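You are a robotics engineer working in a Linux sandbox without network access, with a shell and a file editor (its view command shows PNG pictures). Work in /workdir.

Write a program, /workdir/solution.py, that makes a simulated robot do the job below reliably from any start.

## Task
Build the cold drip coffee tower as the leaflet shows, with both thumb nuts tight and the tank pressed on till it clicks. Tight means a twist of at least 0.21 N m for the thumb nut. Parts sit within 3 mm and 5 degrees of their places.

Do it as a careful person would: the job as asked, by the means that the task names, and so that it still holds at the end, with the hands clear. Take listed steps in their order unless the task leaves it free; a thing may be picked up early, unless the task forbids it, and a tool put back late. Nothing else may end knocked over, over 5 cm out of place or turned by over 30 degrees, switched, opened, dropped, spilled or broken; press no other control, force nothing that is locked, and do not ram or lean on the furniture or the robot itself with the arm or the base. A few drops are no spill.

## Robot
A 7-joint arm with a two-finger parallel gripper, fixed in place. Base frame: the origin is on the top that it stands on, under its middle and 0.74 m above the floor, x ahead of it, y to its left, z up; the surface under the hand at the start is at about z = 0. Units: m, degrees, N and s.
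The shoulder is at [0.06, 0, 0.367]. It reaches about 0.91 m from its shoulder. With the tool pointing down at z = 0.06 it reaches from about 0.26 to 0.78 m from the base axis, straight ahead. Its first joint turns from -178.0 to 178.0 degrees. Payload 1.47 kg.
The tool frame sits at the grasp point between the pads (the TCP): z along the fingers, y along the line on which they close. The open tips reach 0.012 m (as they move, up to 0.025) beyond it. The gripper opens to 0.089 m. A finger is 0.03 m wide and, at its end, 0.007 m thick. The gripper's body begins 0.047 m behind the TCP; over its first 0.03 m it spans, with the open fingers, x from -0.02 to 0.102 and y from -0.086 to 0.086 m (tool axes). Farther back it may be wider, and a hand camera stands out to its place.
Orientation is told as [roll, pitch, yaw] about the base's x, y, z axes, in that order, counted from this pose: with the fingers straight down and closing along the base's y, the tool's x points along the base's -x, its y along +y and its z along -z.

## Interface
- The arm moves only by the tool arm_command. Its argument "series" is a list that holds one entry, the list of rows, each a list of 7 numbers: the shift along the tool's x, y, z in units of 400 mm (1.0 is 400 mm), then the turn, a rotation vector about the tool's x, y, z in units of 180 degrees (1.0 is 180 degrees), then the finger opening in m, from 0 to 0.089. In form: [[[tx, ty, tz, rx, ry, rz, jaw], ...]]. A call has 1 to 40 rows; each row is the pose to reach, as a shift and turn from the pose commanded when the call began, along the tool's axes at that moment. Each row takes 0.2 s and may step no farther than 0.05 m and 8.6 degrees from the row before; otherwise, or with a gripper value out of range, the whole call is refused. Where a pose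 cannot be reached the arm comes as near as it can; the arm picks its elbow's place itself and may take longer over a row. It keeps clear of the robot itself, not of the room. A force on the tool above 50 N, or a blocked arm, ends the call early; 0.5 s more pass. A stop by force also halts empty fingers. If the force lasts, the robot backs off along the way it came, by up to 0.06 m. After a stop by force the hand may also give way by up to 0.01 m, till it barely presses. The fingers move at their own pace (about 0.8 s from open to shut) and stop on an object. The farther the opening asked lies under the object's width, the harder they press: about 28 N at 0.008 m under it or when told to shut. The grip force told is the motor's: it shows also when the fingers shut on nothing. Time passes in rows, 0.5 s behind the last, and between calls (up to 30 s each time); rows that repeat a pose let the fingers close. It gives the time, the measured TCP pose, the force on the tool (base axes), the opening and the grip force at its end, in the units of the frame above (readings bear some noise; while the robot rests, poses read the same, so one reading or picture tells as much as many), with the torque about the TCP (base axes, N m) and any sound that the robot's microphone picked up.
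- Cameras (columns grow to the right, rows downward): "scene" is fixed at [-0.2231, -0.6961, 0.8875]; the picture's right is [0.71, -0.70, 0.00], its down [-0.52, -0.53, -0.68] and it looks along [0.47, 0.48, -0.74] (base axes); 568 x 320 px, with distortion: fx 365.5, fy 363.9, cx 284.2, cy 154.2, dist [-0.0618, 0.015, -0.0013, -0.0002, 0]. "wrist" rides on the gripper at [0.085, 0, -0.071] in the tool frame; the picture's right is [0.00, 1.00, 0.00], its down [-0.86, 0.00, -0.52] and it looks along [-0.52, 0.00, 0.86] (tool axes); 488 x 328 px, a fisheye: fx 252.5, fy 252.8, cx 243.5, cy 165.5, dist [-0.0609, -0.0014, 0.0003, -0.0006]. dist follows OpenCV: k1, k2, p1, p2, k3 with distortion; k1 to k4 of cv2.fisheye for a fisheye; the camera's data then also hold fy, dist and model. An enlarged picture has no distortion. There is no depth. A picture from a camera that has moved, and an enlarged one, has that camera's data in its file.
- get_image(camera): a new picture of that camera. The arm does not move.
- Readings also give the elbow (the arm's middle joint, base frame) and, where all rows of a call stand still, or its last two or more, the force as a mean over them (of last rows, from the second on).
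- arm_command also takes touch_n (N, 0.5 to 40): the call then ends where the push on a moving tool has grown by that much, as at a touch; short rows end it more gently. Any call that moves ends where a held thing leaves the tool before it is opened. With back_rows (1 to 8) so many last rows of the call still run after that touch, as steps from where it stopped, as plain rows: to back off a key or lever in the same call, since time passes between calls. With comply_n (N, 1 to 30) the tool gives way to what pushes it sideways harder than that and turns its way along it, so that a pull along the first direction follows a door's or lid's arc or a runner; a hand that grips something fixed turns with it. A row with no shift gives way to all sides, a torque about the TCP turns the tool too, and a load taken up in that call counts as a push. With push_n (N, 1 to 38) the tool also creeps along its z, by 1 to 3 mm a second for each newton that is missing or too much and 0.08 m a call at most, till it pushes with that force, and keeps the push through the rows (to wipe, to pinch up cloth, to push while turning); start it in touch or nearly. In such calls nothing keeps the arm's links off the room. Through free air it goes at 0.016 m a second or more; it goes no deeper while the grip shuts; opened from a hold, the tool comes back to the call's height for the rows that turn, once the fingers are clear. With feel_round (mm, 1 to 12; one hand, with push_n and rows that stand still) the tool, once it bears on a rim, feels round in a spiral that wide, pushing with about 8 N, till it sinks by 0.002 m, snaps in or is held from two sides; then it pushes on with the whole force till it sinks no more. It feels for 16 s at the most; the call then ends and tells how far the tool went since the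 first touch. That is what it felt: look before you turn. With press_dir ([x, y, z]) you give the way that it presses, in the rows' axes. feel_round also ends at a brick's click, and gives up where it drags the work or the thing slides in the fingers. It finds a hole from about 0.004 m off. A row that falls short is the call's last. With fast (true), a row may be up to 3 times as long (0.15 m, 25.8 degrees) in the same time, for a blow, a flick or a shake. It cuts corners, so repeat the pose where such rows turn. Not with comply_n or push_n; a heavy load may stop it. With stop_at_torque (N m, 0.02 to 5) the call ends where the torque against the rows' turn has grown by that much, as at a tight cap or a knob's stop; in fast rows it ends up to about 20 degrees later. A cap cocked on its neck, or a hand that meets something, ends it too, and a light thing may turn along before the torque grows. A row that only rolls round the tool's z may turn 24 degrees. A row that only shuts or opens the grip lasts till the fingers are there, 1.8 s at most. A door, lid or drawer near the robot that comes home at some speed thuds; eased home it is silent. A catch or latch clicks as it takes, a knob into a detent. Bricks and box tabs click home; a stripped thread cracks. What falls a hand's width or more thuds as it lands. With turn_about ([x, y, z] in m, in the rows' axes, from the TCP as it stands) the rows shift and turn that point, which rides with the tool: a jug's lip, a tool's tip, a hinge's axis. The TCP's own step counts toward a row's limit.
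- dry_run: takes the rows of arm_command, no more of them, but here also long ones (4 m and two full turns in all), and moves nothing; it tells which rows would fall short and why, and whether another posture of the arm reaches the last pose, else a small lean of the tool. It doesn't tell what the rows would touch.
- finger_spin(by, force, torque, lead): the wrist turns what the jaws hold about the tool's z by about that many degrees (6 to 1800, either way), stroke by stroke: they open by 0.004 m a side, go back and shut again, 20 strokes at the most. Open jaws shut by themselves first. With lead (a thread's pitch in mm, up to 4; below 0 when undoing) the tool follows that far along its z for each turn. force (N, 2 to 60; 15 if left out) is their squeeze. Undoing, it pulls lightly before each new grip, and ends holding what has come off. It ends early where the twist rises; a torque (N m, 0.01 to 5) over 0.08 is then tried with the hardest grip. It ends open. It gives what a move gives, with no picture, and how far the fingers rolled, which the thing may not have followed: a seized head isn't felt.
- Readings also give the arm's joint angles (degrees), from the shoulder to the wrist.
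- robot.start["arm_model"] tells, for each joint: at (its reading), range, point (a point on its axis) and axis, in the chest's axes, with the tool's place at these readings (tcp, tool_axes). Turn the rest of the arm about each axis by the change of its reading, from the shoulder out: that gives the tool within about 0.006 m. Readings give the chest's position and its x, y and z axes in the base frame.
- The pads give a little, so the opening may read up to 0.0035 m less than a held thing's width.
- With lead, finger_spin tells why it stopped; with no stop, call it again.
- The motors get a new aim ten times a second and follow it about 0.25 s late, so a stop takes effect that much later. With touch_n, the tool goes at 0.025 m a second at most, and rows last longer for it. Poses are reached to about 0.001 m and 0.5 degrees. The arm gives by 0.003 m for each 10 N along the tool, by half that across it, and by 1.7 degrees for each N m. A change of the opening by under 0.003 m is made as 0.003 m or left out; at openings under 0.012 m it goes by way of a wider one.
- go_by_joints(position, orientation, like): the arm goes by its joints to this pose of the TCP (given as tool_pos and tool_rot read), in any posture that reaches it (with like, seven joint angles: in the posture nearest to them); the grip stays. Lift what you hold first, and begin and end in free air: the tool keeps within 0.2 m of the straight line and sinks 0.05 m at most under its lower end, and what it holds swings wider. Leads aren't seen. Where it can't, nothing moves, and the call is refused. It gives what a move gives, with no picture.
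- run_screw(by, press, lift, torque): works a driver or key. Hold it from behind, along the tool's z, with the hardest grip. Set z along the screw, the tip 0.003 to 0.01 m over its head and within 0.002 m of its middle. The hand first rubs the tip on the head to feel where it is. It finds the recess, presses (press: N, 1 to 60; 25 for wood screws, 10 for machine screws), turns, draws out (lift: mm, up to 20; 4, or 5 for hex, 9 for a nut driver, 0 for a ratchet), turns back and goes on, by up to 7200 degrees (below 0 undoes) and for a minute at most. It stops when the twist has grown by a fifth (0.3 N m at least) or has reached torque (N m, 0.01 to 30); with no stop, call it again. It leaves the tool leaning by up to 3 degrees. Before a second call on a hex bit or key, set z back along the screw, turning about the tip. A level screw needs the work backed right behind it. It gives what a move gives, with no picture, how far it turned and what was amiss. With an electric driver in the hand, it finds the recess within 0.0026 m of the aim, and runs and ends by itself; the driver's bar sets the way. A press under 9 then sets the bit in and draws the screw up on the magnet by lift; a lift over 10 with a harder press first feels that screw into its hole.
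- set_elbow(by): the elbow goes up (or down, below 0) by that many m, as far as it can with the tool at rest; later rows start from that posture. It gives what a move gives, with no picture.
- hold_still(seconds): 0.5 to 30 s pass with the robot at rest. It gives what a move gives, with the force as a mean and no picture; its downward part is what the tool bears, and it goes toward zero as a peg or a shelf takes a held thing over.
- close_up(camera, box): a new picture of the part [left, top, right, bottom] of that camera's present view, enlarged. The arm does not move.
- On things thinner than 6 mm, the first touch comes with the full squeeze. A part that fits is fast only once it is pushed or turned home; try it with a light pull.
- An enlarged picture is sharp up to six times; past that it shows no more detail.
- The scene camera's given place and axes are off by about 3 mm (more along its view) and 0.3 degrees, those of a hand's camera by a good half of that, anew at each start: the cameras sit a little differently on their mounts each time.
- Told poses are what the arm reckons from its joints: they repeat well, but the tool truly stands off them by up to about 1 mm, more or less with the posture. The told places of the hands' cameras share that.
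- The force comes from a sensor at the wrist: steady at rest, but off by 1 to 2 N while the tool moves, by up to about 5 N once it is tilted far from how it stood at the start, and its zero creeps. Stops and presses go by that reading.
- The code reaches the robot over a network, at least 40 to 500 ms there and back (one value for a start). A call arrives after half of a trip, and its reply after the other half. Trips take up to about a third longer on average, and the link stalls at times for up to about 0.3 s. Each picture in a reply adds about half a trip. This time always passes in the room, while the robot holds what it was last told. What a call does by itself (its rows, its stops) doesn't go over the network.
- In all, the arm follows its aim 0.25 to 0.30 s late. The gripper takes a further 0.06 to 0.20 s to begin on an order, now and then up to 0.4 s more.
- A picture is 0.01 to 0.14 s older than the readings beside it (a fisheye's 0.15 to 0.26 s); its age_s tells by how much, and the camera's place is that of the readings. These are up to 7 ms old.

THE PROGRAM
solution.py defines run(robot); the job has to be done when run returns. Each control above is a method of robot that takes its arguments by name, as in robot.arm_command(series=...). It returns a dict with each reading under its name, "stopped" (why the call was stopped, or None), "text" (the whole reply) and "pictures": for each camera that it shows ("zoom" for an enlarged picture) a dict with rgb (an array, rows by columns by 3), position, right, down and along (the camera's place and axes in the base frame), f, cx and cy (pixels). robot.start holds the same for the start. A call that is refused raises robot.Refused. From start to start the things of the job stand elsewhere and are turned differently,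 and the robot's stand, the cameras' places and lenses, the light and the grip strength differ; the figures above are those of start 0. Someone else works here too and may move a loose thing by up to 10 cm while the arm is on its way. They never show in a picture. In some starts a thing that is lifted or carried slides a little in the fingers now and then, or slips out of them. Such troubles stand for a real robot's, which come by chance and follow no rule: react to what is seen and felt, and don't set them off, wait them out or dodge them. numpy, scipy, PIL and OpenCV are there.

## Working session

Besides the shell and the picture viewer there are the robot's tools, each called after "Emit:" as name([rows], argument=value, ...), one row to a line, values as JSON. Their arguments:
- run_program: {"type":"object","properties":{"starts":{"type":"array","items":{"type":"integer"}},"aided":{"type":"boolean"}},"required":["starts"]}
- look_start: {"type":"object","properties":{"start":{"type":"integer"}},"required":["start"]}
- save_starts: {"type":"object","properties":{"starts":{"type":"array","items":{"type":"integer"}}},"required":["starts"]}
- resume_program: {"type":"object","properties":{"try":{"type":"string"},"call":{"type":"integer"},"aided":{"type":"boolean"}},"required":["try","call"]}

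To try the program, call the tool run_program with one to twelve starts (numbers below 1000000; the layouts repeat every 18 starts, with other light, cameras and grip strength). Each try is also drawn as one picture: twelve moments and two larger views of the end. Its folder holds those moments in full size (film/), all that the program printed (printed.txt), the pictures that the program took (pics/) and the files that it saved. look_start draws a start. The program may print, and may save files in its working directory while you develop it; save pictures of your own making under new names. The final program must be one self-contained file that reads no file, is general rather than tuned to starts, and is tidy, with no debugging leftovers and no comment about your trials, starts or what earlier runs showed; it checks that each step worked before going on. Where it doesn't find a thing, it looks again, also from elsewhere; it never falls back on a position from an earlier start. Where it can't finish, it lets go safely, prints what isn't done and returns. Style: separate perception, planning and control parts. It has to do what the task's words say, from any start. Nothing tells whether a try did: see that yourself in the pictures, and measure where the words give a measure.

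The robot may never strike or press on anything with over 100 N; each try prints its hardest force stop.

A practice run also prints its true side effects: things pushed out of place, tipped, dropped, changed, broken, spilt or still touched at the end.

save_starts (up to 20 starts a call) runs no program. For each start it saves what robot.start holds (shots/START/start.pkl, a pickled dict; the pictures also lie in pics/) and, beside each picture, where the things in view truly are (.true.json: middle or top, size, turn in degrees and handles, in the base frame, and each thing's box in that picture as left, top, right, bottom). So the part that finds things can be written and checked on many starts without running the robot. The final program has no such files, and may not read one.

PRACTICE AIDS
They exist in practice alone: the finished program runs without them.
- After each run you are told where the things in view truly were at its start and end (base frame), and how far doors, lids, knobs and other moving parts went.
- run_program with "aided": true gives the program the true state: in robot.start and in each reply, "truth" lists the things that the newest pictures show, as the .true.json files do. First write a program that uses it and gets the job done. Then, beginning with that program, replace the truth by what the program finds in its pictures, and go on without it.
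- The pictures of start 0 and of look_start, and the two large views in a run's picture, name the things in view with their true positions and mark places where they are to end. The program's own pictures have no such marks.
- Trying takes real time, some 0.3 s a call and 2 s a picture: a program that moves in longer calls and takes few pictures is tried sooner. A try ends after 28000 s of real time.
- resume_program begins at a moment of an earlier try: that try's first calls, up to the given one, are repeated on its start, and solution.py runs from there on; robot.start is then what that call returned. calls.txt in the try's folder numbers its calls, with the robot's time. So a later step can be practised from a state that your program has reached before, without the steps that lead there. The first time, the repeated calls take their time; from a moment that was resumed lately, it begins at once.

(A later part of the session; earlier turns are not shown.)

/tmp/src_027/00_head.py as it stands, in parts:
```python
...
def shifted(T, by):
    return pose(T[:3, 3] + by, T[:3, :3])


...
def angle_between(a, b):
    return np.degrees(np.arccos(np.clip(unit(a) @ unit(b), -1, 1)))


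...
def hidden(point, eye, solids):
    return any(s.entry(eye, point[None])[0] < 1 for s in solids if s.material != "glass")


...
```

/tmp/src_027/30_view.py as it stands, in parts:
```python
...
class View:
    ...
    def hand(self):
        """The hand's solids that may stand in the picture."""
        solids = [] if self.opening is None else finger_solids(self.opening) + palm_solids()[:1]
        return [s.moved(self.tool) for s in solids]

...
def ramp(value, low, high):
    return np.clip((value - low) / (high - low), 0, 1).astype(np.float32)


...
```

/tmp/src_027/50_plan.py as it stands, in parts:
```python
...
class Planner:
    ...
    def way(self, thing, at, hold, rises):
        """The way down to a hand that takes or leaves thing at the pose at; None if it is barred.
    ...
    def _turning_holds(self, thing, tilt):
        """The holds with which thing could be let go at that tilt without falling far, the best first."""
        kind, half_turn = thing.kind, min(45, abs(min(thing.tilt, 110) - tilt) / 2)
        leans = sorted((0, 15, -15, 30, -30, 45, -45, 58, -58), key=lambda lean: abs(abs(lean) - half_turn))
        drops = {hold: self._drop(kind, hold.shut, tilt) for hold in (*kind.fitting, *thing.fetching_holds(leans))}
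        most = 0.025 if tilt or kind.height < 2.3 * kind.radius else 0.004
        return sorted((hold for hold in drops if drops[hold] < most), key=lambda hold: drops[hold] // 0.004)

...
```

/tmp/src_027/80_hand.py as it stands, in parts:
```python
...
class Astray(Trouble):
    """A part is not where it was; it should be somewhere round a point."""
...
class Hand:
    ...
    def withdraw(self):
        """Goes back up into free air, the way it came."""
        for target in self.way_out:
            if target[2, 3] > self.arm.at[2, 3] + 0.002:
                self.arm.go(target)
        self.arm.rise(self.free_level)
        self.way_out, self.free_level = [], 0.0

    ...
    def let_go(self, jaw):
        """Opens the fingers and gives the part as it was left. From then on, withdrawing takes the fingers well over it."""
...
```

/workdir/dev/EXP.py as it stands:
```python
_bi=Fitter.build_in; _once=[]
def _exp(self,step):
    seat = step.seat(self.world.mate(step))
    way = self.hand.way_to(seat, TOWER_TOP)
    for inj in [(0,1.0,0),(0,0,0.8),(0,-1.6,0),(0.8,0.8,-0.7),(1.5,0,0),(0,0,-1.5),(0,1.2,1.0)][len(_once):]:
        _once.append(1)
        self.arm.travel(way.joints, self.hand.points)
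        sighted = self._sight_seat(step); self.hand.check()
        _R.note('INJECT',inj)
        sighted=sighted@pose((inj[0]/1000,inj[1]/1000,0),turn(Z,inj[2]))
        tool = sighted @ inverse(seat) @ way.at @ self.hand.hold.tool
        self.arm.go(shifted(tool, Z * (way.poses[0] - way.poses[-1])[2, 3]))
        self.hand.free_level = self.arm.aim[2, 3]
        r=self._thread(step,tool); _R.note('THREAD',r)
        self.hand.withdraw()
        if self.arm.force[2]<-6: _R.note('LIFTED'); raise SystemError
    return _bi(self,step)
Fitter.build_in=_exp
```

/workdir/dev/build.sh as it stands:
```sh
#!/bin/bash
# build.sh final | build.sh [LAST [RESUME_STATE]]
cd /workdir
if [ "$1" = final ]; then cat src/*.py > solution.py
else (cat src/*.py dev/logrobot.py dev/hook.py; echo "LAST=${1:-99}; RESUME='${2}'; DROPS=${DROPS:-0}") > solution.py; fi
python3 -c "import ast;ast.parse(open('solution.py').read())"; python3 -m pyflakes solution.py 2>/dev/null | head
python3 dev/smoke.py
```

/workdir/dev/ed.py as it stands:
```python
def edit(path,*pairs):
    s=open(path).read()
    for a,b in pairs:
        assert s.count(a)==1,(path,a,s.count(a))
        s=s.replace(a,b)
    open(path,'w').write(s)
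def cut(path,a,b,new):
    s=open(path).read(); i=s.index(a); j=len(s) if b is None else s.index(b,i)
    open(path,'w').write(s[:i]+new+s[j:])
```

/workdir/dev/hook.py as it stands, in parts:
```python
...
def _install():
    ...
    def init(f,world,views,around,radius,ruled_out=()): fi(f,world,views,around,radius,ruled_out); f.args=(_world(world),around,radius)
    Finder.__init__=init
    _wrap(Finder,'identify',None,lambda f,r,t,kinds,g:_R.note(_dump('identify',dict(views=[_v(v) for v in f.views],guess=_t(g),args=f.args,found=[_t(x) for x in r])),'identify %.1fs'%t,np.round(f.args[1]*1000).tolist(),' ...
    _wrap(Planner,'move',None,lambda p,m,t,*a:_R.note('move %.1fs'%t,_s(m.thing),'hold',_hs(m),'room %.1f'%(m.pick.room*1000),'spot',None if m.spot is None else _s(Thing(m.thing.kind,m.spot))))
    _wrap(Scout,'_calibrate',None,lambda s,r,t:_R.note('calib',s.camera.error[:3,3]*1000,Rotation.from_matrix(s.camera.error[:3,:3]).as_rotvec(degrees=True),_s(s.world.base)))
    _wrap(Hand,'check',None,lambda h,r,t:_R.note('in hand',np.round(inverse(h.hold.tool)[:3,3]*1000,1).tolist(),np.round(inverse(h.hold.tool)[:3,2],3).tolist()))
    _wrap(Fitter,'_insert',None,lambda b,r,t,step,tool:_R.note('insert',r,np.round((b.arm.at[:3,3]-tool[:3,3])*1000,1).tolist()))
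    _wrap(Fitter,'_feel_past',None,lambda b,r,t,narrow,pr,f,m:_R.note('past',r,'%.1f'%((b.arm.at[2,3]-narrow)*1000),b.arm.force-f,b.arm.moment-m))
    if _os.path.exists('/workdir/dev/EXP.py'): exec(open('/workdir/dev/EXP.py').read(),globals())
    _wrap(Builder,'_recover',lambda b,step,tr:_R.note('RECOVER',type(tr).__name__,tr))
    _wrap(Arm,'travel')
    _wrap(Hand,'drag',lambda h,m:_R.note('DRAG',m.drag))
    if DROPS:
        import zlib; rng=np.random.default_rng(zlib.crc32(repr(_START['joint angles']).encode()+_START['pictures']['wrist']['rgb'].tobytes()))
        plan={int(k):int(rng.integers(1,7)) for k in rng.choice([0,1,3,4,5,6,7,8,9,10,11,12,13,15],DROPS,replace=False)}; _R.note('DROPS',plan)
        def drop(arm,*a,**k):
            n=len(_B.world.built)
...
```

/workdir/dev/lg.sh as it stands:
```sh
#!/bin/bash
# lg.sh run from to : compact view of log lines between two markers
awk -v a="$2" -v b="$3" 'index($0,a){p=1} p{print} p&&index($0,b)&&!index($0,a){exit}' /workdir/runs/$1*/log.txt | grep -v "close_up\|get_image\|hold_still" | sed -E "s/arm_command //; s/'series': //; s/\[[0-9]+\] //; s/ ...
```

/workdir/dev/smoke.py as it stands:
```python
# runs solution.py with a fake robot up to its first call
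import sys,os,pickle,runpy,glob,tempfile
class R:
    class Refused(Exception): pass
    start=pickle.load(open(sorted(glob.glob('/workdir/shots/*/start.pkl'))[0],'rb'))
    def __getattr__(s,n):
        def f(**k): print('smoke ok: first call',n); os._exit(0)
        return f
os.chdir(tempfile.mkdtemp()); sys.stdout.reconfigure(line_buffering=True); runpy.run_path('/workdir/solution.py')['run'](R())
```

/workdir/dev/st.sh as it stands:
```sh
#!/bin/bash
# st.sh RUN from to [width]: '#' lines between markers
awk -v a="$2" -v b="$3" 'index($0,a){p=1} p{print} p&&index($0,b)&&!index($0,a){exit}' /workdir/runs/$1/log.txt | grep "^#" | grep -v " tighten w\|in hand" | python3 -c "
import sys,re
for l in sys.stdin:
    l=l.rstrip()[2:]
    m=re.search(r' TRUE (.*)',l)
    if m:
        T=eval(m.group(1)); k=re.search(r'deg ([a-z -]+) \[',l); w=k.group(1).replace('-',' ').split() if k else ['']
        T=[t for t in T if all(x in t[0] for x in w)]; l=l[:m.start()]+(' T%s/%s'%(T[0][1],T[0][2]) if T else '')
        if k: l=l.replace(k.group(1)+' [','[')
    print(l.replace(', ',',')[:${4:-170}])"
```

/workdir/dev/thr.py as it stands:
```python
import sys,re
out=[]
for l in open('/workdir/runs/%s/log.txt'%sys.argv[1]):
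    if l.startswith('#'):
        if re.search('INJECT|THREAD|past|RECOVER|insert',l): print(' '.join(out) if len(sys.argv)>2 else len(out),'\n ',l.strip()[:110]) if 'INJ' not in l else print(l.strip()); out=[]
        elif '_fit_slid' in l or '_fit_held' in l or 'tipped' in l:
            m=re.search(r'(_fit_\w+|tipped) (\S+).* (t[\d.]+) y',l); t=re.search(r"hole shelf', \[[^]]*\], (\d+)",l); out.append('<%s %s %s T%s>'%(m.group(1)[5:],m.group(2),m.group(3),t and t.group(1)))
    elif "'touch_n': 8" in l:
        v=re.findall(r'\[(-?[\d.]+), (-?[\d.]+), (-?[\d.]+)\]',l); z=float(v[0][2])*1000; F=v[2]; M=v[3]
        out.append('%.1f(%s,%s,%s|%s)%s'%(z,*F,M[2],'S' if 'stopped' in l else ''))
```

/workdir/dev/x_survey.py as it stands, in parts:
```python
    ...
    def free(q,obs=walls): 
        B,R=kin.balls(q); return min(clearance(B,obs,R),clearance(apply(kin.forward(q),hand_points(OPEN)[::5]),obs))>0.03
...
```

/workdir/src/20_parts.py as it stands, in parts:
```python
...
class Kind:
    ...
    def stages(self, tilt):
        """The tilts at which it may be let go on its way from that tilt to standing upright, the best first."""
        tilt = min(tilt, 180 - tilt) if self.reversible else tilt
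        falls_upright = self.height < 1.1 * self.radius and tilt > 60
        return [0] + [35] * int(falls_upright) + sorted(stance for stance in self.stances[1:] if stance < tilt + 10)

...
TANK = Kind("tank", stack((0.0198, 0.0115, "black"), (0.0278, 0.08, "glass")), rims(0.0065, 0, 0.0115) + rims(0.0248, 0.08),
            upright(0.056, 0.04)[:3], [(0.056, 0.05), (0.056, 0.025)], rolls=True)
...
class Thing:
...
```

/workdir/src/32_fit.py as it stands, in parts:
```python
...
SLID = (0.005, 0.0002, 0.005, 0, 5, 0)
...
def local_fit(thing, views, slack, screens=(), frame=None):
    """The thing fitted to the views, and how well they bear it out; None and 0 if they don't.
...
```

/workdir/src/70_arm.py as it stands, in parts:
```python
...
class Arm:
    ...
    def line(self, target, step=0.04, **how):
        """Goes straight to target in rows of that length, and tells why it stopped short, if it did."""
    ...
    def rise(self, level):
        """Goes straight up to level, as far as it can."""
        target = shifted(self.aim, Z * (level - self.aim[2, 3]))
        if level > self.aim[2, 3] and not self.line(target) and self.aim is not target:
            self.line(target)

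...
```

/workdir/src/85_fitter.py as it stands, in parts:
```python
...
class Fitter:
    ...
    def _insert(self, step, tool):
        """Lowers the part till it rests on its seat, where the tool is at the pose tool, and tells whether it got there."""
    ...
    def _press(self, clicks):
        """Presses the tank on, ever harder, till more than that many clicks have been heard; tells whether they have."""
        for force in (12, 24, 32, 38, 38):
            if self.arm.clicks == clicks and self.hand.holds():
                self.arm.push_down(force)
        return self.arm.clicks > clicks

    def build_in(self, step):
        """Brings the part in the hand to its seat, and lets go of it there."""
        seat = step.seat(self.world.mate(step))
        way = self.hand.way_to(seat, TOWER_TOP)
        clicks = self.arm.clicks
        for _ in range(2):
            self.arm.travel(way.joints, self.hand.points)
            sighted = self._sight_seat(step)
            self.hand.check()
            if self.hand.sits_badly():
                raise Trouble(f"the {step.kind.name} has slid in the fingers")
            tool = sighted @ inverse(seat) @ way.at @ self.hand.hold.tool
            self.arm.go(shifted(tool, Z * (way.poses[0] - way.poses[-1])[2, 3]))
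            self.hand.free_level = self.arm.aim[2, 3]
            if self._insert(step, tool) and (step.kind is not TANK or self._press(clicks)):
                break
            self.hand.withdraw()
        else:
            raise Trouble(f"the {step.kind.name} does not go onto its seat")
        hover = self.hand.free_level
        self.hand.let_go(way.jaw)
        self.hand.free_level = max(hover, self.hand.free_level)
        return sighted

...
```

```bash
cd /workdir && python3 dev/thr.py 031_start146 v | cut -c1-700 | sed -E 's/<held[^>]*>//g'
```

```text
# INJECT (0, 1.0, 0)
272.0(-0.5,-0.2,-0.3|0.01) 270.7(-0.6,-0.2,-0.1|0.01) 268.3(-0.3,-0.5,0.0|0.0) 267.3(0.2,-0.8,0.2|-0.05) 265.7(-0.1,-0.7,0.0|-0.02) 264.1(-0.5,-0.4,-0.1|0.02) 263.1(-0.5,-0.3,-0.2|0.02) 
  # past True -6.3 [-0.05 -0.2   0.03] [0.03 0.   0.  ]
 <slid w1.20 t0.4 T0>  257.8(-0.7,-0.4,-0.4|0.01) 252.8(-0.6,-0.4,-0.2|0.03) 250.4(-0.4,-0.3,0.0|0.02) 248.3(-0.6,-0.3,-0.2|0.02) 247.0(-0.3,-0.4,-0.2|0.02) 246.3(-0.5,-0.3,-0.2|0.03) 243.6(-0.4,-0.5,-0.2|0.02) 242.8(-0.5,-0.4,-0.3|0.03) 241.5(-0.4,-0.7,-0.4|0.03) 
  # past True -6.9 [ 0.05 -0.6  -0.17] [ 0.06 -0.01  0.01]
 <slid w1.17 t0.4 T0>  
  # THREAD True
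# INJECT (0, 0, 0.8)
270.0(-0.9,-0.4,-0.3|0.02) 268.9(-0.8,-0.5,-0.4|0.02) 267.9(-0.7,-0.2,-0.3|0.01) 266.3(-0.8,-0.4,-0.2|0.01) 264.2(-0.8,-0.4,-0.3|0.02) 263.1(-0.7,-0.4,-0.5|0.02) 261.8(-0.7,-0.4,-0.2|0.02) 
  # past True -6.7 [-0.09 -0.15  0.24] [ 0.03 -0.01  0.  ]
 <slid w1.20 t0.7 T0>  256.7(-1.3,-0.5,-0.1|-0.01) 251.4(-0.7,-0.4,-0.1|0.02) 249.0(-0.9,-0.5,-0.2|0.02) 248.0(-0.8,-0.5,-0.2|0.02) 247.5(-1.5,0.6,2.4|-0.06) 249.2(-0.7,-0.4,0.0|0.02) 248.1(-0.7,-0.6,-0.1|0.02) 247.3(-1.2,0.8,2.7|-0.05) 249.0(-0.6,-0.4,-0.4|0.02) 248.2(-0.7,-0.3,-0.3|0.02) 245.7(-0.8,-0.4,-0.2|0.02) 244.6(-0.6,-0.5,-0.2|0.02) 243.8(-0.7,-0.6,-0.1|0.02) 241.4(-0.7,-0.4,0.0|0.02) 
  # past True -6.1 [-0.09 -0.15  0.44] [0.04 0.   0.  ]
 <slid w1.13 t0.3 T0>  
  # THREAD True
# INJECT (0, -1.6, 0)
270.3(-0.5,-0.3,-0.1|0.02) 269.3(-0.6,-0.4,-0.1|0.02) 268.3(-1.6,0.7,2.7|0.01) 269.8(-0.7,-0.2,-0.1|0.02) 268.8(-0.7,-0.2,-0.2|0.02) 267.6(-1.1,0.7,2.1|-0.03) 269.1(-0.9,-0.3,-0.3|0.02) 267.9(-0.6,-0.4,-0.2|0.02) 266.2(-0.7,-0.1,0.0|0.02) 265.3(-0.6,-0.1,-0.2|0.01) 263.0(-0.6,0.0,-0.2|0.01) 261.8(-0.7,-0.2,-0.3|0.02) 
  # past True -6.9 [-0.03  0.14 -0.29] [-0.03  0.01  0.  ]
 <slid w1.20 t0.2 T0>  257.0(-0.6,-0.1,-0.1|0.01) 251.3(-0.7,0.0,-0.1|0.02) 250.5(-0.6,0.2,-0.2|0.02) 248.1(-0.7,-0.2,0.0|0.02) 247.0(-0.7,0.0,0.0|0.01) 245.8(-0.6,-0.1,0.0|0.02) 243.7(-0.6,0.0,-0.1|0.02) 242.4(-0.5,0.1,-0.1|0.02) 241.2(-0.8,0.1,-0.1|0.02) 
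  # past True -6.5 [-0.13  0.44 -0.09] [-0.07 -0.01  0.  ]
 <slid w1.15 t0.2 T0>  
  # THREAD True
# INJECT (0.8, 0.8, -0.7)
270.8(-0.5,0.2,0.0|0.01) 269.2(-0.6,0.2,-0.3|0.02) 267.6(-0.5,-0.4,1.0|0.05) 269.1(-0.4,0.3,-0.1|0.01) 267.9(-0.4,0.3,0.0|0.01) 266.8(-0.5,-0.5,0.1|0.05) 264.6(-0.4,0.4,-0.1|0.02) 263.1(-0.5,0.2,-0.2|0.01) 262.1(-0.4,0.2,-0.2|0.01) 
  # past True -6.2 [ 0.2   0.03 -0.03] [-0.01  0.02 -0.01]
 <slid w1.20 t0.3 T0>  256.5(-0.3,0.5,0.1|0.02) 251.8(-0.6,0.1,0.0|0.0) 249.3(-0.5,0.5,-0.2|0.02) 248.3(-0.5,0.5,0.2|0.02) 247.8(-1.6,-0.3,2.5|0.01) 249.5(-0.5,0.4,-0.1|0.02) 248.5(-0.6,0.3,-0.2|0.02) 246.3(-0.4,0.4,0.0|0.0) 245.4(-0.4,0.3,-0.3|0.0) 243.3(-0.3,0.3,-0.1|0.01) 242.1(-0.3,0.5,0.0|0.01) 240.9(-0.2,0.5,0.0|0.0) 
  # past True -6.4 [0.4  0.33 0.17] [-0.06  0.05 -0.02]
 <slid w1.14 t0.2 T0>  
  # THREAD True
# INJECT (1.5, 0, 0)
270.4(-0.5,0.2,0.1|0.02) 269.0(-0.4,0.3,0.0|0.02) 268.4(-0.4,0.0,0.7|-0.01) 270.0(-0.4,0.5,0.0|0.01) 268.8(-0.4,0.5,0.1|0.01) 267.8(-0.5,-0.2,1.9|-0.01) 269.7(-0.4,0.3,0.0|0.02) 269.5(-0.4,0.4,2.4|0.04) 271.3(-0.4,0.2,0.0|0.01) 269.9(-0.3,0.4,-0.1|0.02) 269.0(-0.7,-0.6,2.1|-0.01) 270.6(-0.3,0.5,-0.2|0.01) 269.4(-0.2,0.6,-0.2|0.01) 268.7(-1.1,-0.9,2.0|-0.05) 270.1(-0.5,0.4,-0.1|0.02) 269.2(-0.3,0.5,-0.1|0.02) 266.7(-0.4,0.4,0.0|0.02) 265.6(-0.4,0.3,0.0|0.02) 264.6(-0.4,0.4,0.0|0.01) 262.4(-0.3,0.4,-0.2|0.02) 
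  # past True -6.6 [ 0.28  0.09 -0.31] [0.   0.04 0.  ]
 <slid w1.21 t0.5 T0>  257.7(-0.3,0.8,0.0|0.02) 253.0(-0.3,0.2,0.0|0.0) 249.7(-0.3,0.5,0.1|0.02) 248.7(-0.4,0.4,0.2|0.01) 246.7(-0.7,-0.1,0.4|-0.01) 245.6(-0.2,0.1,0.1|-0.01) 244.4(-0.1,0.3,0.1|0.0) 242.9(-0.5,-0.2,0.4|-0.01) 240.5(-0.3,0.3,0.1|0.01) 
  # past True -7.5 [ 0.28 -0.01 -0.01] [-0.02  0.05 -0.01]
 <slid w1.13 t0.4 T0>  
  # THREAD True
# INJECT (0, 0, -1.5)
270.7(-0.5,0.2,-0.1|0.02) 268.3(-0.6,0.6,0.5|0.05) 268.0(-1.2,0.4,2.3|0.08) 270.0(-0.2,0.3,0.0|0.02) 268.6(-0.3,0.3,0.0|0.01) 267.8(-2.6,0.4,3.4|0.11) 270.0(-0.4,0.4,0.0|0.01) 267.4(-0.3,0.5,0.2|0.02) 266.3(-0.1,0.5,0.1|0.03) 265.3(-0.1,0.3,0.0|0.02) 263.1(-0.3,0.5,0.1|0.02) 261.9(-0.2,0.2,0.0|0.02) 
  # past True -6.7 [ 0.12 -0.25 -0.01] [0.02 0.   0.  ]
 <slid w1.18 t0.5 T0>  257.4(-0.1,0.5,0.1|0.03) 252.1(0.1,0.4,0.2|0.04) 249.9(-0.2,0.3,0.0|0.03) 247.9(0.0,0.4,0.5|0.04) 247.2(-0.2,0.1,1.3|0.07) 249.3(-0.2,0.6,0.0|0.02) 247.5(0.2,0.3,0.4|0.06) 246.2(-0.1,0.5,0.0|0.02) 245.3(-0.1,0.3,0.1|0.02) 242.6(-0.1,0.6,0.0|0.02) 241.7(-0.1,0.5,0.1|0.02) 240.3(0.0,0.4,0.2|0.02) 
  # past True -7.3 [ 0.32 -0.05  0.19] [0.   0.03 0.  ]
 <slid w1.15 t0.7 T0>  
  # THREAD True
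# INJECT (0, 1.2, 1.0)
271.1(0.0,0.7,0.1|0.02) 270.0(-0.1,0.7,0.0|0.02) 268.4(0.5,0.6,1.1|-0.03) 270.3(-0.1,0.8,0.0|0.01) 268.9(-0.2,1.0,0.1|0.01) 267.8(0.0,0.4,1.6|-0.05) 269.3(-0.3,0.9,0.2|0.02) 268.4(-0.3,0.8,0.2|0.01) 267.4(1.1,-0.4,1.0|-0.16) 268.8(-0.3,0.7,0.2|0.02) 268.0(-0.1,0.7,0.4|0.02) 266.2(0.0,0.6,0.4|0.0) 265.3(-0.2,0.6,0.1|0.0) 262.7(-0.2,0.3,0.3|0.0) 
  # past True -6.8 [-0.31 -0.61  0.1 ] [ 0.07 -0.08 -0.02]
 <slid w1.19 t0.5 T1>  257.5(-0.3,0.6,0.0|0.01) 252.7(-0.1,0.4,0.3|0.0) 250.2(-0.4,0.6,0.1|0.01) 249.4(-0.4,0.6,0.1|0.01) 248.3(-0.2,0.8,0.0|0.02) 247.4(-1.0,1.9,2.5|-0.06) 249.4(1.3,-0.2,0.4|-0.11) 247.8(0.0,0.2,0.4|-0.03) 246.1(-0.4,1.0,0.1|0.02) 245.1(-0.6,1.0,0.3|0.02) 242.9(-0.6,0.9,0.0|0.03) 241.8(-0.4,0.9,0.2|0.02) 
  # past True -6.7 [-0.51 -0.01  0.  ] [ 0.01 -0.07  0.  ]
 <slid w1.16 t0.9 T1>  
  # THREAD True
 <slid w1.23 t0.5 T1>  270.6(-0.3,1.0,0.2|0.03) 269.1(-0.3,1.0,0.1|0.03) 267.3(-0.2,1.1,0.3|0.02) 266.0(-0.2,1.0,0.1|0.02) 265.1(-0.2,1.1,0.3|0.03) 262.7(-0.3,1.0,0.2|0.02) 
  # past True -6.3 [-0.11 -0.08  0.1 ] [ 0.   -0.02 -0.01]
 <slid w1.19 t0.5 T1>  257.5(-0.4,0.9,0.1|0.02) 252.5(-0.4,1.3,0.2|0.03) 250.4(-0.8,1.3,0.4|0.01) 249.1(-0.4,1.1,0.3|0.02) 247.9(-0.5,1.2,0.0|0.03) 245.9(-0.8,1.1,0.1|0.0) 244.6(-0.4,1.1,0.0|0.03) 243.5(-0.3,1.1,-0.2|0.03) 240.7(-0.4,1.0,0.2|0.03) 
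  # past True -7.3 [-0.21 -0.08  0.1 ] [ 0.   -0.03  0.  ]
 <slid w1.16 t0.9 T1>  
  # insert True [-0.0, -0.6, -0.2]
```

```bash
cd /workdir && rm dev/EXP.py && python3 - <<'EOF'
import sys; sys.path.insert(0,'/workdir/dev')
from ed import *
p='/workdir/src/85_fitter.py'
edit(p,("""    def build_in(self, step):
""","""    def _draw_off(self, jaw, free):
        \"\"\"Takes a part that has not reached its seat off again. One that would lift the tower is let go of instead.\"\"\"
        start = self.arm.aim
        self.arm.rise(start[2, 3] + 0.006)
        if self.arm.force[2] < free[2] - 7:
            self.arm.line(start)
            part = self.hand.let_go(jaw)
            raise Astray(f"the {part.kind.name} is stuck on the tower", part.middle)
        self.hand.withdraw()

    def build_in(self, step):
"""),("""            self.hand.free_level = self.arm.aim[2, 3]
            if self._insert(step, tool) and (step.kind is not TANK or self._press(clicks)):
                break
            self.hand.withdraw()
""","""            self.hand.free_level, free = self.arm.aim[2, 3], self.arm.force
            if self._insert(step, tool) and (step.kind is not TANK or self._press(clicks)):
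                break
            self._draw_off(way.jaw, free)
"""))
EOF
dev/lg.sh 027_start147 "=== STEP 15" "RECOVER" 330 | cut -c1-330 | head -24
```

```text
# === STEP 15 lid call 992
# move 0.1s lid [379.6,-374.9,15] t0.0 y-0.0 hold 0 room 60.0 spot None
993 {'1 rows->[0,0,0,-0,0,0,36]'} 1922.4 [0.2978,-0.1102,0.3625] [-0.2,0.7,155.9] [0,-0.9,-0.2] [0.14,0,0] 0.0357 0.3 mean force: [0.03,-0.84,-0.26]
994 go_by_joints {} 1924.9 [0.3595,-0.1387,0.4198] [-0.2,0.6,155.9] [0,-0.6,-0.4] [0.11,-0.01,0.02] 0.0357 0.0 
995 go_by_joints {} 1927.0 [0.3793,-0.3742,0.1585] [0,-0.1,135.1] [-0.1,-0.8,-0.2] [0.12,-0.01,0.02] 0.0357 0.1 
# d331 _sight w1.38 ev0.89 len0.56 d [0.3,-0,-0.7] 0.0deg lid [380,-374.9,14.3] t0.0 y135.0  T[0.381,-0.375,0.015],0)]
998 {'2 rows->[0.3,-0.2,80,0,-0,0,36]','touch_n': 5} 1933.1 [0.3803,-0.3749,0.0788] [0,0,135.2] [0,-0.6,-0.2] [0.1,0,0.02] 0.0357 0.1 
999 {'1 rows->[-0,-0,22,0,-0,-0,36]','touch_n': 5} 1934.8 [0.3795,-0.3745,0.0568] [0,0,135.2] [-0.1,-0.7,0] [0.11,-0.02,0.01] 0.0357 0.1 
# d332 _sight w1.35 ev0.86 len0.52 d [0.3,0,-0.9] 0.0deg lid [380,-374.8,14.1] t0.0 y135.0  T[0.381,-0.375,0.015],0)]
1002 {'7 rows->[-0.1,-0,18,0,-0,0,36]','touch_n': 5} 1939.3 [0.3796,-0.3748,0.0383] [0,0,135.2] [0,-0.9,-0.2] [0.14,0,0.02] 0.0357 0.0 
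1003 {'1 rows->[-0,0,0,-0,0,-0,6]'} 1940.7 [0.3794,-0.3744,0.0382] [0,0,135.2] [0.1,-0.6,-0.3] [0.1,0.01,0.01] 0.0181 27.9 mean force: [-0.6,-0.22,3.18] | stops so far: 1,the hardest at 50 N | stopped in row 1: the force on the tool passed its limit at 50 N (the readings are from after the stop); the commanded pose is now the me
# d333 _gripped w1.29 ev0.83 len0.40 d [0.3,0.4,-0] 0.0deg lid [380,-374.7,15] t0.0 y135.0  T[0.381,-0.375,0.015],0)]
# d334 tipped w1.28 ev0.82 len0.40 d [-0.1,0.1,-0.2] 0.4deg lid [379.9,-374.7,14.8] t0.4 y135.0  T[0.381,-0.375,0.015],0)]
# d335 tipped w1.26 ev0.81 len0.40 d [-0.1,0.1,12.6] 0.6deg lid [379.8,-374.6,14.6] t0.6 y135.0  T[0.381,-0.375,0.015],0)]
1006 {'1 rows->[0.7,-0.1,-18.5,-0,-0,0.2,6]'} 1944.5 [0.3798,-0.3747,0.0572] [0,0,135.2] [-0.1,-0.5,-0.4] [0.09,-0.03,0.01] 0.0181 28.1 stops so far: 1,the hardest at 50 N
1007 {'1 rows->[0,0,-22,-0,0,-0,6]'} 1945.7 [0.3799,-0.3751,0.0792] [0,0,135.2] [0,-0.8,-0.6] [0.13,0,0] 0.0181 28.1 stops so far: 1,the hardest at 50 N
1008 {'2 rows->[0,0,-80,-0,0,-0,6]'} 1947.1 [0.3799,-0.3743,0.1591] [0,-0.1,135.2] [-0.2,-0.8,-0.3] [0.13,-0.04,0.01] 0.0181 27.2 stops so far: 1,the hardest at 50 N
# d336 _fit_held REJECT ev0.41 len0.40 d [0,0,0] 0.0deg lid [380.4,-374.7,135.3] t0.0 y135.0  T[0.381,-0.375,0.128],0)]
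# d337 tipped w1.25 ev0.80 len0.40 d [-0.3,0.3,-7.3] 0.3deg lid [380.1,-374.5,127.9] t0.3 y135.0  T[0.381,-0.375,0.128],0)]
# d338 tipped w1.25 ev0.80 len0.40 d [-0.3,0.3,5.6] 0.3deg lid [380.1,-374.4,127.9] t0.3 y135.0  T[0.381,-0.375,0.128],0)]
# d339 _fit_held REJECT ev0.40 len0.40 d [0,0,0] 0.0deg lid [380.4,-374.7,135.1] t0.4 y135.0  T[0.381,-0.375,0.128],0)]
# in hand [0.4,-0.4,45.7] [0.005,-0,-1]
# RECOVER Trouble the lid has slid in the fingers
```

```bash
cd /workdir && dev/st.sh 027_start155 "=== STEP 11" "=== STEP 12" 150 | tail -9; echo; dev/st.sh 027_start146 "=== STEP 9" "=== STEP 10" 150 | tail -6; echo; dev/st.sh 027_start149 "=== STEP 9" "=== STEP 10" 150 | tail -6; echo; dev/st.sh 027_start151 "=== STEP 2" "=== STEP 3" 150 | grep -v "_fit_\|tipped" | tail -14
```

```text
d213 tipped w1.45 ev0.99 len0.14 d [-0.0,1.4,11.5] 0.0deg [233.5,-274.0,286.1] t0.2 y92.9  T[0.233,-0.275,0.287]/0
d214 _fit_held w1.45 ev0.98 len0.14 d [0.0,-0.0,-0.0] 0.0deg [233.6,-274.9,287.1] t0.5 y92.9  T[0.233,-0.275,0.287]/0
insert True [-0.5,0.5,5.9]
d231 sits_right w1.39 ev0.98 len0.18 d [-0.4,0.5,-2.7] 0.0deg [194.5,-276.6,236.6] t0.0 y137.8  T[0.194,-0.277,0.237]/0
RECOVER Astray the thumb nut is not on its seat
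guess 0.5s 1 False base [142.2,-228.1,121.5] t0.0 y138.8
d232 _look_at_seat w1.36 ev0.90 len0.18 d [0.1,0.3,-3.3] 0.0deg [194.6,-276.6,237.9] t0.0 y138.5  T[0.194,-0.277,0.237]/0
d234 sits_right w1.46 ev0.98 len0.18 d [0.3,0.1,-1.2] 0.0deg [194.8,-276.4,236.4] t0.0 y138.5  T[0.195,-0.277,0.237]/0
=== STEP 12 thumb nut call 766

insert True [0.8,0.1,-0.1]
d213 sits_right w1.19 ev0.99 len0.10 d [0.3,1.1,-2.7] 0.0deg [233.3,-169.3,223.7] t0.0 y51.5  T[0.233,-0.17,0.226]/0
RECOVER Astray the collar is not on its seat
guess 0.5s 1 False base [276.8,-113.9,121.5] t0.0 y51.2
d214 sits_right w1.31 ev0.92 len0.11 d [0.1,-0.9,-0.3] 0.0deg [233.6,-170.2,225.7] t0.0 y51.7  T[0.233,-0.17,0.226]/0
=== STEP 10 collar call 690

insert True [-0.3,-0.0,-1.9]
d201 sits_right w1.39 ev0.98 len0.10 d [-0.1,0.3,-2.7] 0.0deg [253.9,-226.0,225.2] t0.0 y76.6  T[0.254,-0.228,0.226]/0
RECOVER Astray the collar is not on its seat
guess 0.7s 1 False base [269.2,-154.6,121.5] t0.0 y76.9
d202 sits_right w1.22 ev0.87 len0.11 d [0.1,-1.1,0.2] 0.0deg [254.0,-226.1,226.2] t0.0 y76.8  T[0.254,-0.228,0.226]/0
=== STEP 10 collar call 566

d059 _sight_seat w0.74 ev0.68 len1.30 d [1.9,-1.1,-0.4] 0.7deg [415.4,-117.5,121.1] t0.0 y24.9  T[0.414,-0.118,0.122]/0
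d060 _sight_seat REJECT ev0.66 len0.21 d [0.0,0.0,0.0] 0.0deg [415.4,-117.5,121.5] t0.0 y24.9 
RECOVER TowerShifted the base is not where it was
guess 0.5s 1 False base [415.2,-117.5,121.4] t0.0 y24.8
move 1.0s carafe [480.0,340.0,37.4] t0.0 y-96.0 hold 0 room 60.0 spot None
d065 _sight w1.06 ev0.74 len0.65 d [0.6,-0.3,-0.7] 0.0deg [480.6,339.7,36.8] t0.0 y-141.0  T[0.481,0.34,0.037]/0
d066 _sight w1.09 ev0.77 len0.65 d [0.3,-0.1,-0.6] 0.0deg [480.3,339.9,36.8] t0.0 y-141.0  T[0.481,0.34,0.037]/0
d067 _gripped w1.12 ev0.86 len0.61 d [0.5,-0.1,-0.0] 0.0deg [480.9,339.9,37.4] t0.0 y-141.0  T[0.481,0.339,0.037]/0
d074 _sight_seat w1.29 ev0.82 len1.60 d [-0.5,-0.7,-0.4] 0.1deg [414.4,-117.7,121.2] t0.0 y24.8  T[0.414,-0.118,0.122]/0
d075 _sight_seat w1.21 ev0.87 len0.18 d [0.3,0.4,0.2] 0.0deg [414.7,-117.3,121.7] t0.0 y24.8 
insert True [0.4,-0.3,0.0]
d080 sits_right w0.86 ev0.81 len0.65 d [0.6,-0.2,-0.5] 0.2deg [415.3,-117.5,59.1] t0.2 y24.8  T[0.415,-0.118,0.059]/0
d081 sits_right w0.86 ev0.80 len0.65 d [0.6,-0.2,-0.6] 0.2deg [415.3,-117.5,59.1] t0.2 y24.8  T[0.415,-0.118,0.059]/0
=== STEP 3 wide-hole shelf call 264
```

```bash
cd /workdir && cat src/00_head.py | head -60; cat src/75_scout.py; cat src/*.py | awk 'length>130' | wc -l; cat src/*.py | awk 'length>120' | wc -l
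```

```text
"""Builds the cold drip coffee tower with a 7-joint arm and a wrist camera.

The file has five parts: geometry, the parts' models, perception, planning and control.
The job itself, in the leaflet's order, stands at the end. Units are m, N and degrees.
"""
from contextlib import suppress
from copy import copy
from dataclasses import dataclass, field, replace
from functools import cached_property, lru_cache
import heapq
import itertools

import cv2
import numpy as np
from scipy import ndimage
from scipy.optimize import least_squares
from scipy.spatial import ConvexHull
from scipy.spatial.transform import Rotation


class Trouble(Exception):
    """A step did not work out; the message says how."""


# ======================================================================================
# Geometry: poses are 4 x 4 matrices
# ======================================================================================

X, Y, Z = np.eye(3)
TOOL_DOWN = np.diag([-1.0, 1.0, -1.0])


def unit(v):
    return v / np.maximum(np.linalg.norm(v, axis=-1, keepdims=True), 1e-12)


def turn(axis, degrees):
    return Rotation.from_rotvec(np.asarray(axis, float) * degrees, degrees=True).as_matrix()


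def pose(position=(0, 0, 0), axes=np.eye(3)):
    T = np.eye(4)
    T[:3, :3], T[:3, 3] = axes, position
    return T


def inverse(T):
    return np.linalg.inv(T)


def apply(T, points):
    return np.asarray(points) @ T[:3, :3].T + T[:3, 3]


def shifted(T, by):
    return pose(T[:3, 3] + by, T[:3, :3])


def heading(degrees):
    return np.array([np.cos(np.radians(degrees)), np.sin(np.radians(degrees)), 0.0])


# ======================================================================================
# Control: looking about
# ======================================================================================

class Scout:
    """Takes the camera about with an empty hand, and enters what it finds into the world."""

    def __init__(self, arm, camera, planner):
        self.arm, self.camera, self.planner, self.world = arm, camera, planner, planner.world
        self.sides = itertools.cycle((70, -70, 0, 135, -135))

    def visit(self, joints):
        """Goes to that posture, and tells whether it got there."""
        if joints is None:
            return False
        try:
            self.arm.set_jaw(OPEN)
            self.arm.travel(joints, hand_points(OPEN)[::3])
        except Trouble:
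            return False
        return True

    def _pictures(self, postures):
        postures = sorted((joints for joints in postures if joints is not None), key=lambda q: q[0] + q[2])
        return [self.camera.whole() for joints in postures if self.visit(joints)]

    def _survey(self, spin):
        """Pictures of the whole table."""
        depth, width, _ = self.world.table.half
        spots = [apply(self.world.table.at, (u * depth, v * width, 0.02))
                 for u in (-0.45, 0.4) for v in (-0.72, -0.36, 0, 0.36, 0.72)]
        outward = [(spot - SHOULDER) * (1, 1, 0) for spot in spots]
        spots = [spot - out + unit(out) * np.clip(np.linalg.norm(out), 0.2, 0.72) for spot, out in zip(spots, outward)]
        return self._pictures(self.planner.vantage(spot, 0.45, spin) for spot in spots)

    def _finder(self, views, ruled_out=()):
        return Finder(self.world, views, self.world.table.at[:3, 3], 1.0, ruled_out)

    def _find_leaflet(self, views):
        for foot in self._finder(views).guess([LEAFLET_FOOT]):
            facing = pose(axes=turn(Z, 180 * (foot.at[:3, 1] @ self.world.table.at[:3, 0] < 0)))
            leaflet = fit(Thing(LEAFLET, foot.at @ facing), views, (0.01, 0.01, 0.0005, 0.2, 0.2, 3), (0.025, 0.01, 0.005))[0]
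            self.world.fixtures = leaflet.solids + [s.moved(leaflet.at) for s in LEAFLET_PROP]

    def _calibrate(self):
        """Looks at the base from four sides, which shows how the camera sits on the hand."""
        base, looks = self.world.base, []
        yaws = [bearing(base.at[:3, 0]) + 45 + 90 * k for k in range(4)]
        for yaw in sorted(yaws, key=lambda yaw: wrap(180 + bearing(base.middle - SHOULDER) - yaw)):
            if self.visit(self.planner.posture(pose(base.at[:3, 3] + Z * 0.31, tool_axes(yaw)), hand_points(OPEN)[::3])):
                views = [self.camera.zoom(apply(base.at, (x, 0, ROD_TOP)), 0.02) for x in (-ROD_X, ROD_X)]
                views += [self.camera.zoom(apply(base.at, Z * PLATE_TOP), 0.06), self.camera.whole()]
                looks.append([view for view in views if view is not None])
        if len(looks) < 2:
            raise Trouble("the base cannot be looked at from enough sides")
        self.camera.error, self.world.base = calibrate(base, looks)

    def explore(self):
        """Finds the leaflet, the base, the boards and the parts."""
        self.arm.rise(0.36)
        views = []
        for spin in (0, 90, -90):
            views += self._survey(spin)
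            self.camera.learn_tint(views)
            self._find_leaflet(views)
            self.world.base = next(iter(self._finder(views).guess([BASE])), None)
            if self.world.fixtures and self.world.base:
                break
        else:
            raise Trouble("the base or the leaflet is not to be seen")
        self.world.unknown = 0.09
        self._calibrate()
        views = [view.mount(self.camera.error) for view in views]
        self.world.boards = self._finder(views).guess([PEG_BOARD, RACK])
        self._sift(views, self.world.table.at[:3, 3], 1.0)
        self._search_table(lambda missing: missing)
        self._turn_peg_board()

    def _turn_peg_board(self):
        """The pegs are on the side where the long sleeves stand."""
        for board in self.world.boards:
            sides = [apply(inverse(board.at), thing.middle)[1] for thing in self.world.loose_of(LONG_SLEEVE)]
            if board.kind is PEG_BOARD and sum(sides) < 0:
                board.at = board.at @ pose(axes=turn(Z, 180))

    def _inspect(self, guesses, spin):
        """Looks closely at each guess, and enters the parts that are truly there."""
        def screens(guess):
            return STAND + self.world.standing() + [s for other in guesses if other is not guess for s in other.solids]

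        def peak(guess):
            return guess.middle + Z * 0.002

        unbuilt = list(dict.fromkeys(PARTS[len(self.world.built):]))
        waiting = sorted(guesses, key=lambda guess: bearing(guess.middle - SHOULDER))
        while waiting:
            first = waiting.pop(0)
            joints = self.planner.vantage(peak(first), 0.36, spin, screens(first))
            if not self.visit(joints if joints is not None else self.planner.vantage(peak(first), 0.42, spin)):
                continue
            others = [guess for guess in waiting if self.camera.shows_well(guess, screens(guess))]
            for guess in [first] + others:
                view = self.camera.zoom(guess.skin(0.02), 0.03)
                if view is not None:
                    self.world.admit(Finder(self.world, [view], guess.middle, 0.035).identify(unbuilt, guess))
            waiting = [guess for guess in waiting if guess not in others]

    def _sift(self, views, around, radius, spin=0):
        """Inspects the spots where the views suggest a missing part, the likeliest first."""
        ruled_out = []
        for toppled, vague in ((False, 0), (False, 0), (True, 0), (False, 3)):
            if not self.world.missing() or not views:
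                break
            finder = Finder(self.world, views, around, radius, ruled_out)
            guesses = finder.guess([SOMETHING] * vague or self.world.missing(), toppled)
            self._inspect(guesses, spin)
            ruled_out += [guess.middle for guess in guesses]

    def _search_table(self, wanted):
        """Surveys the table from other sides as long as wanted(missing kinds) holds."""
        for _ in range(2):
            if wanted(self.world.missing()):
                spin = next(self.sides)
                self._sift(self._survey(spin), self.world.table.at[:3, 3], 1.0, spin)

    def search(self, kind, around):
        """Takes stock again round a point where a part went astray; if it is not there, on the whole table."""
        around = around * (1, 1, 0)
        self.world.loose = [t for t in self.world.loose if np.linalg.norm((t.middle - around)[:2]) > 0.12]
        views = self._pictures(self.planner.vantage(around, 0.42, spin) for spin in (0, 90, -90))
        self._sift(views, around, 0.25)
        self._search_table(lambda missing: kind in missing)

    def views_round(self, thing):
        """Enlarged pictures of a part on the tower, from two sides."""
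        top = apply(thing.at, Z * (thing.kind.height + 0.002))
        screens = [s for s in self.world.standing() if s.distance(top) > 0.005]
        return [self.camera.zoom(thing.skin(0.01), 0.02) for spin in (-45, 45)
                if self.visit(self.planner.vantage(top, 0.48, spin, screens))]

    def find_tower(self):
        """Finds the base again after it has been shifted."""
        base, unknown = self.world.base, self.world.unknown
        self.world.unknown = World.unknown
        views = self._pictures(self.planner.vantage(base.at[:3, 3], 0.52, spin) for spin in (0, 90, -90))
        self.world.unknown = unknown
        for guess in Finder(replace(self.world, base=None, built=[]), views, base.at[:3, 3], 0.2).guess([BASE]):
            guess.at = guess.at @ pose(axes=turn(Z, 180 * (guess.at[:3, 0] @ base.at[:3, 0] < 0)))
            self.world.move_tower(fit(guess, views, SHIFTED, (0.008, 0.003))[0].at)
3
38
```

```bash
cd /workdir && cat src/*.py > /tmp/all.py && python3 - <<'EOF'
import ast,re,collections
s=open('/tmp/all.py').read(); t=ast.parse(s)
names=set()
for n in ast.walk(t):
    if isinstance(n,(ast.FunctionDef,ast.ClassDef)): names.add(n.name)
    if isinstance(n,ast.Name) and isinstance(n.ctx,ast.Store): names.add(n.id)
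    if isinstance(n,ast.Attribute) and isinstance(n.ctx,ast.Store): names.add(n.attr)
    if isinstance(n,ast.arg): names.add(n.arg)
    if isinstance(n,ast.alias): names.add((n.asname or n.name).split('.')[0])
c=collections.Counter(re.findall(r'\w+',s))
print([n for n in names if c[n]<2])
for f in ast.walk(t):
    if isinstance(f,ast.FunctionDef):
        st={n.id for n in ast.walk(f) if isinstance(n,ast.Name) and isinstance(n.ctx,ast.Store)}|{a.arg for a in f.args.args}
        ld={n.id for n in ast.walk(f) if isinstance(n,ast.Name) and isinstance(n.ctx,ast.Load)}
        u=st-ld-{'_','self'}
        if u: print(f.name,u)
EOF
grep -n '.\{129,\}' src/*.py | cut -c1-200; grep -n "#" src/*.py | grep -v "# ===\|# Control\|# Perception\|# Planning\|# Models\|# Geometry" | cut -c1-190; dev/build.sh
```

```text
['run']
src/35_detect.py:28:            "walnut": ramp(red, 0.2, 0.36) * ramp(light, -0.2, -0.5) * np.maximum(ramp(green, 0.06, -0.04), ramp(light, -1.5, -1.9)),
src/40_camera.py:37:        return (np.linalg.norm(sight) < 0.45 and angle_between(sight, -Z) > 12 and angle_between(sight, self.lens.at[:3, 2]) < 30
src/40_camera.py:38:                and not any(hidden(point, self.lens.eye, screens + hand) for point in (thing.middle, thing.at[:3, 3] + Z * 0.004)))
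src/50_plan.py:288:                later = [hold for better in stages[:count] if tilt in kind.stances for hold in self._turning_holds(lying, better)]
src/50_plan.py:314:        peaks = [ridge.mean(0)] + [0.15 * ridge.mean(0) + 0.85 * ridge[end] for end in (lengthwise.argmin(), lengthwise.argmax())]
src/80_hand.py:134:        near, sunk = (local_fit(Thing(part.kind, shifted(part.at, -Z * by)), [view], SLID, frame=self.arm.at) for by in (0, 0.013))
src/10_robot.py:63:    # Balls round the links: the joint that carries them, their place in the straight arm, their radius.
src/32_fit.py:7:# How far a thing is likely to be from where it is expected: along three axes (m) and about them (degrees).
src/85_fitter.py:7:# Small steps aside, along the tool's x and y, at which a part that meets a rim is tried.
smoke ok: first call arm_command
```

```bash
cd /workdir && sed -n 22,32p src/35_detect.py; sed -n 284,290p src/50_plan.py; sed -n 310,316p src/50_plan.py
```

```text
    sheen = cv2.GaussianBlur(np.clip(green - 0.4 * red, -0.08, 0.08), (0, 0), np.clip(view.focal[0] / 300, 0.8, 4))
    return {"anything": np.maximum(ramp(off, 0.07, 0.13), ramp(light, -1.3, -1.7)),
            "glass": ramp(sheen, 0.01, 0.036) * ramp(red, 0.2, 0.13) * lit,
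            "white": ramp(red, 0.06, 0.11) * ramp(yellow, 0.03, 0.08) * grey * lit,
            "black": grey * ramp(light, -0.4, -0.7) * np.maximum(ramp(red, 0.01, 0.06), ramp(light, -0.9, -1.3)),
            "wood": ramp(red, 0.22, 0.35),
            "walnut": ramp(red, 0.2, 0.36) * ramp(light, -0.2, -0.5) * np.maximum(ramp(green, 0.06, -0.04), ramp(light, -1.5, -1.9)),
            "beech": ramp(red, 0.22, 0.33) * ramp(green, -0.02, 0.08) * ramp(light, -1.5, -1.1) * (1 - brass),
            "brass": brass,
            "amber": ramp(red, 0.08, 0.16) * ramp(yellow, 0.08, 0.16) * ramp(light, -1.7, -1.3)}

        kind, stages = thing.kind, thing.kind.stages(thing.tilt)
        for count, tilt in enumerate(stages):
            if tilt:
                lying = Thing(kind, kind.resting(tilt))
                later = [hold for better in stages[:count] if tilt in kind.stances for hold in self._turning_holds(lying, better)]
            for hold in self._turning_holds(thing, tilt):
                pick = self.pick(thing, hold)
        """A move in which the shut fingers are set on thing, and draw it out of a tight place."""
        points = thing.skin(0.004)
        ridge = points[points[:, 2] > points[:, 2].max() - 0.0005]
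        lengthwise = ridge @ thing.at[:3, 2 if thing.kind.round else 0]
        peaks = [ridge.mean(0)] + [0.15 * ridge.mean(0) + 0.85 * ridge[end] for end in (lengthwise.argmin(), lengthwise.argmax())]
        for drag, lean, peak, spin in itertools.product(self._ways_out(thing), (0, -20, 20, -40, 40), peaks, (0, 180, 90, -90)):
            axes = tool_axes(bearing(drag) + spin, lean)
```

```bash
cd /workdir && python3 - <<'EOF'
import sys; sys.path.insert(0,'/workdir/dev')
from ed import *
edit('src/35_detect.py',('''            "walnut": ramp(red, 0.2, 0.36) * ramp(light, -0.2, -0.5) * np.maximum(ramp(green, 0.06, -0.04), ramp(light, -1.5, -1.9)),
''','''            "walnut": (ramp(red, 0.2, 0.36) * ramp(light, -0.2, -0.5)
                       * np.maximum(ramp(green, 0.06, -0.04), ramp(light, -1.5, -1.9))),
'''))
edit('src/40_camera.py',('''        return (np.linalg.norm(sight) < 0.45 and angle_between(sight, -Z) > 12 and angle_between(sight, self.lens.at[:3, 2]) < 30
                and not any(hidden(point, self.lens.eye, screens + hand) for point in (thing.middle, thing.at[:3, 3] + Z * 0.004)))
''','''        if any(hidden(point, self.lens.eye, screens + hand) for point in (thing.middle, thing.at[:3, 3] + Z * 0.004)):
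            return False
        return np.linalg.norm(sight) < 0.45 and angle_between(sight, -Z) > 12 and angle_between(sight, self.lens.at[:3, 2]) < 30
'''))
edit('src/50_plan.py',('''                later = [hold for better in stages[:count] if tilt in kind.stances for hold in self._turning_holds(lying, better)]
''','''                later = [hold for better in stages[:count] if tilt in kind.stances
                         for hold in self._turning_holds(lying, better)]
'''),('''        peaks = [ridge.mean(0)] + [0.15 * ridge.mean(0) + 0.85 * ridge[end] for end in (lengthwise.argmin(), lengthwise.argmax())]
''','''        middle, ends = ridge.mean(0), ridge[[lengthwise.argmin(), lengthwise.argmax()]]
        peaks = [middle, *(0.15 * middle + 0.85 * ends)]
'''))
edit('src/80_hand.py',('''        near, sunk = (local_fit(Thing(part.kind, shifted(part.at, -Z * by)), [view], SLID, frame=self.arm.at) for by in (0, 0.013))
''','''        seeds = part, Thing(part.kind, shifted(part.at, -Z * 0.013))
        near, sunk = (local_fit(seed, [view], SLID, frame=self.arm.at) for seed in seeds)
'''))
EOF
dev/build.sh
```

```text
smoke ok: first call arm_command
```

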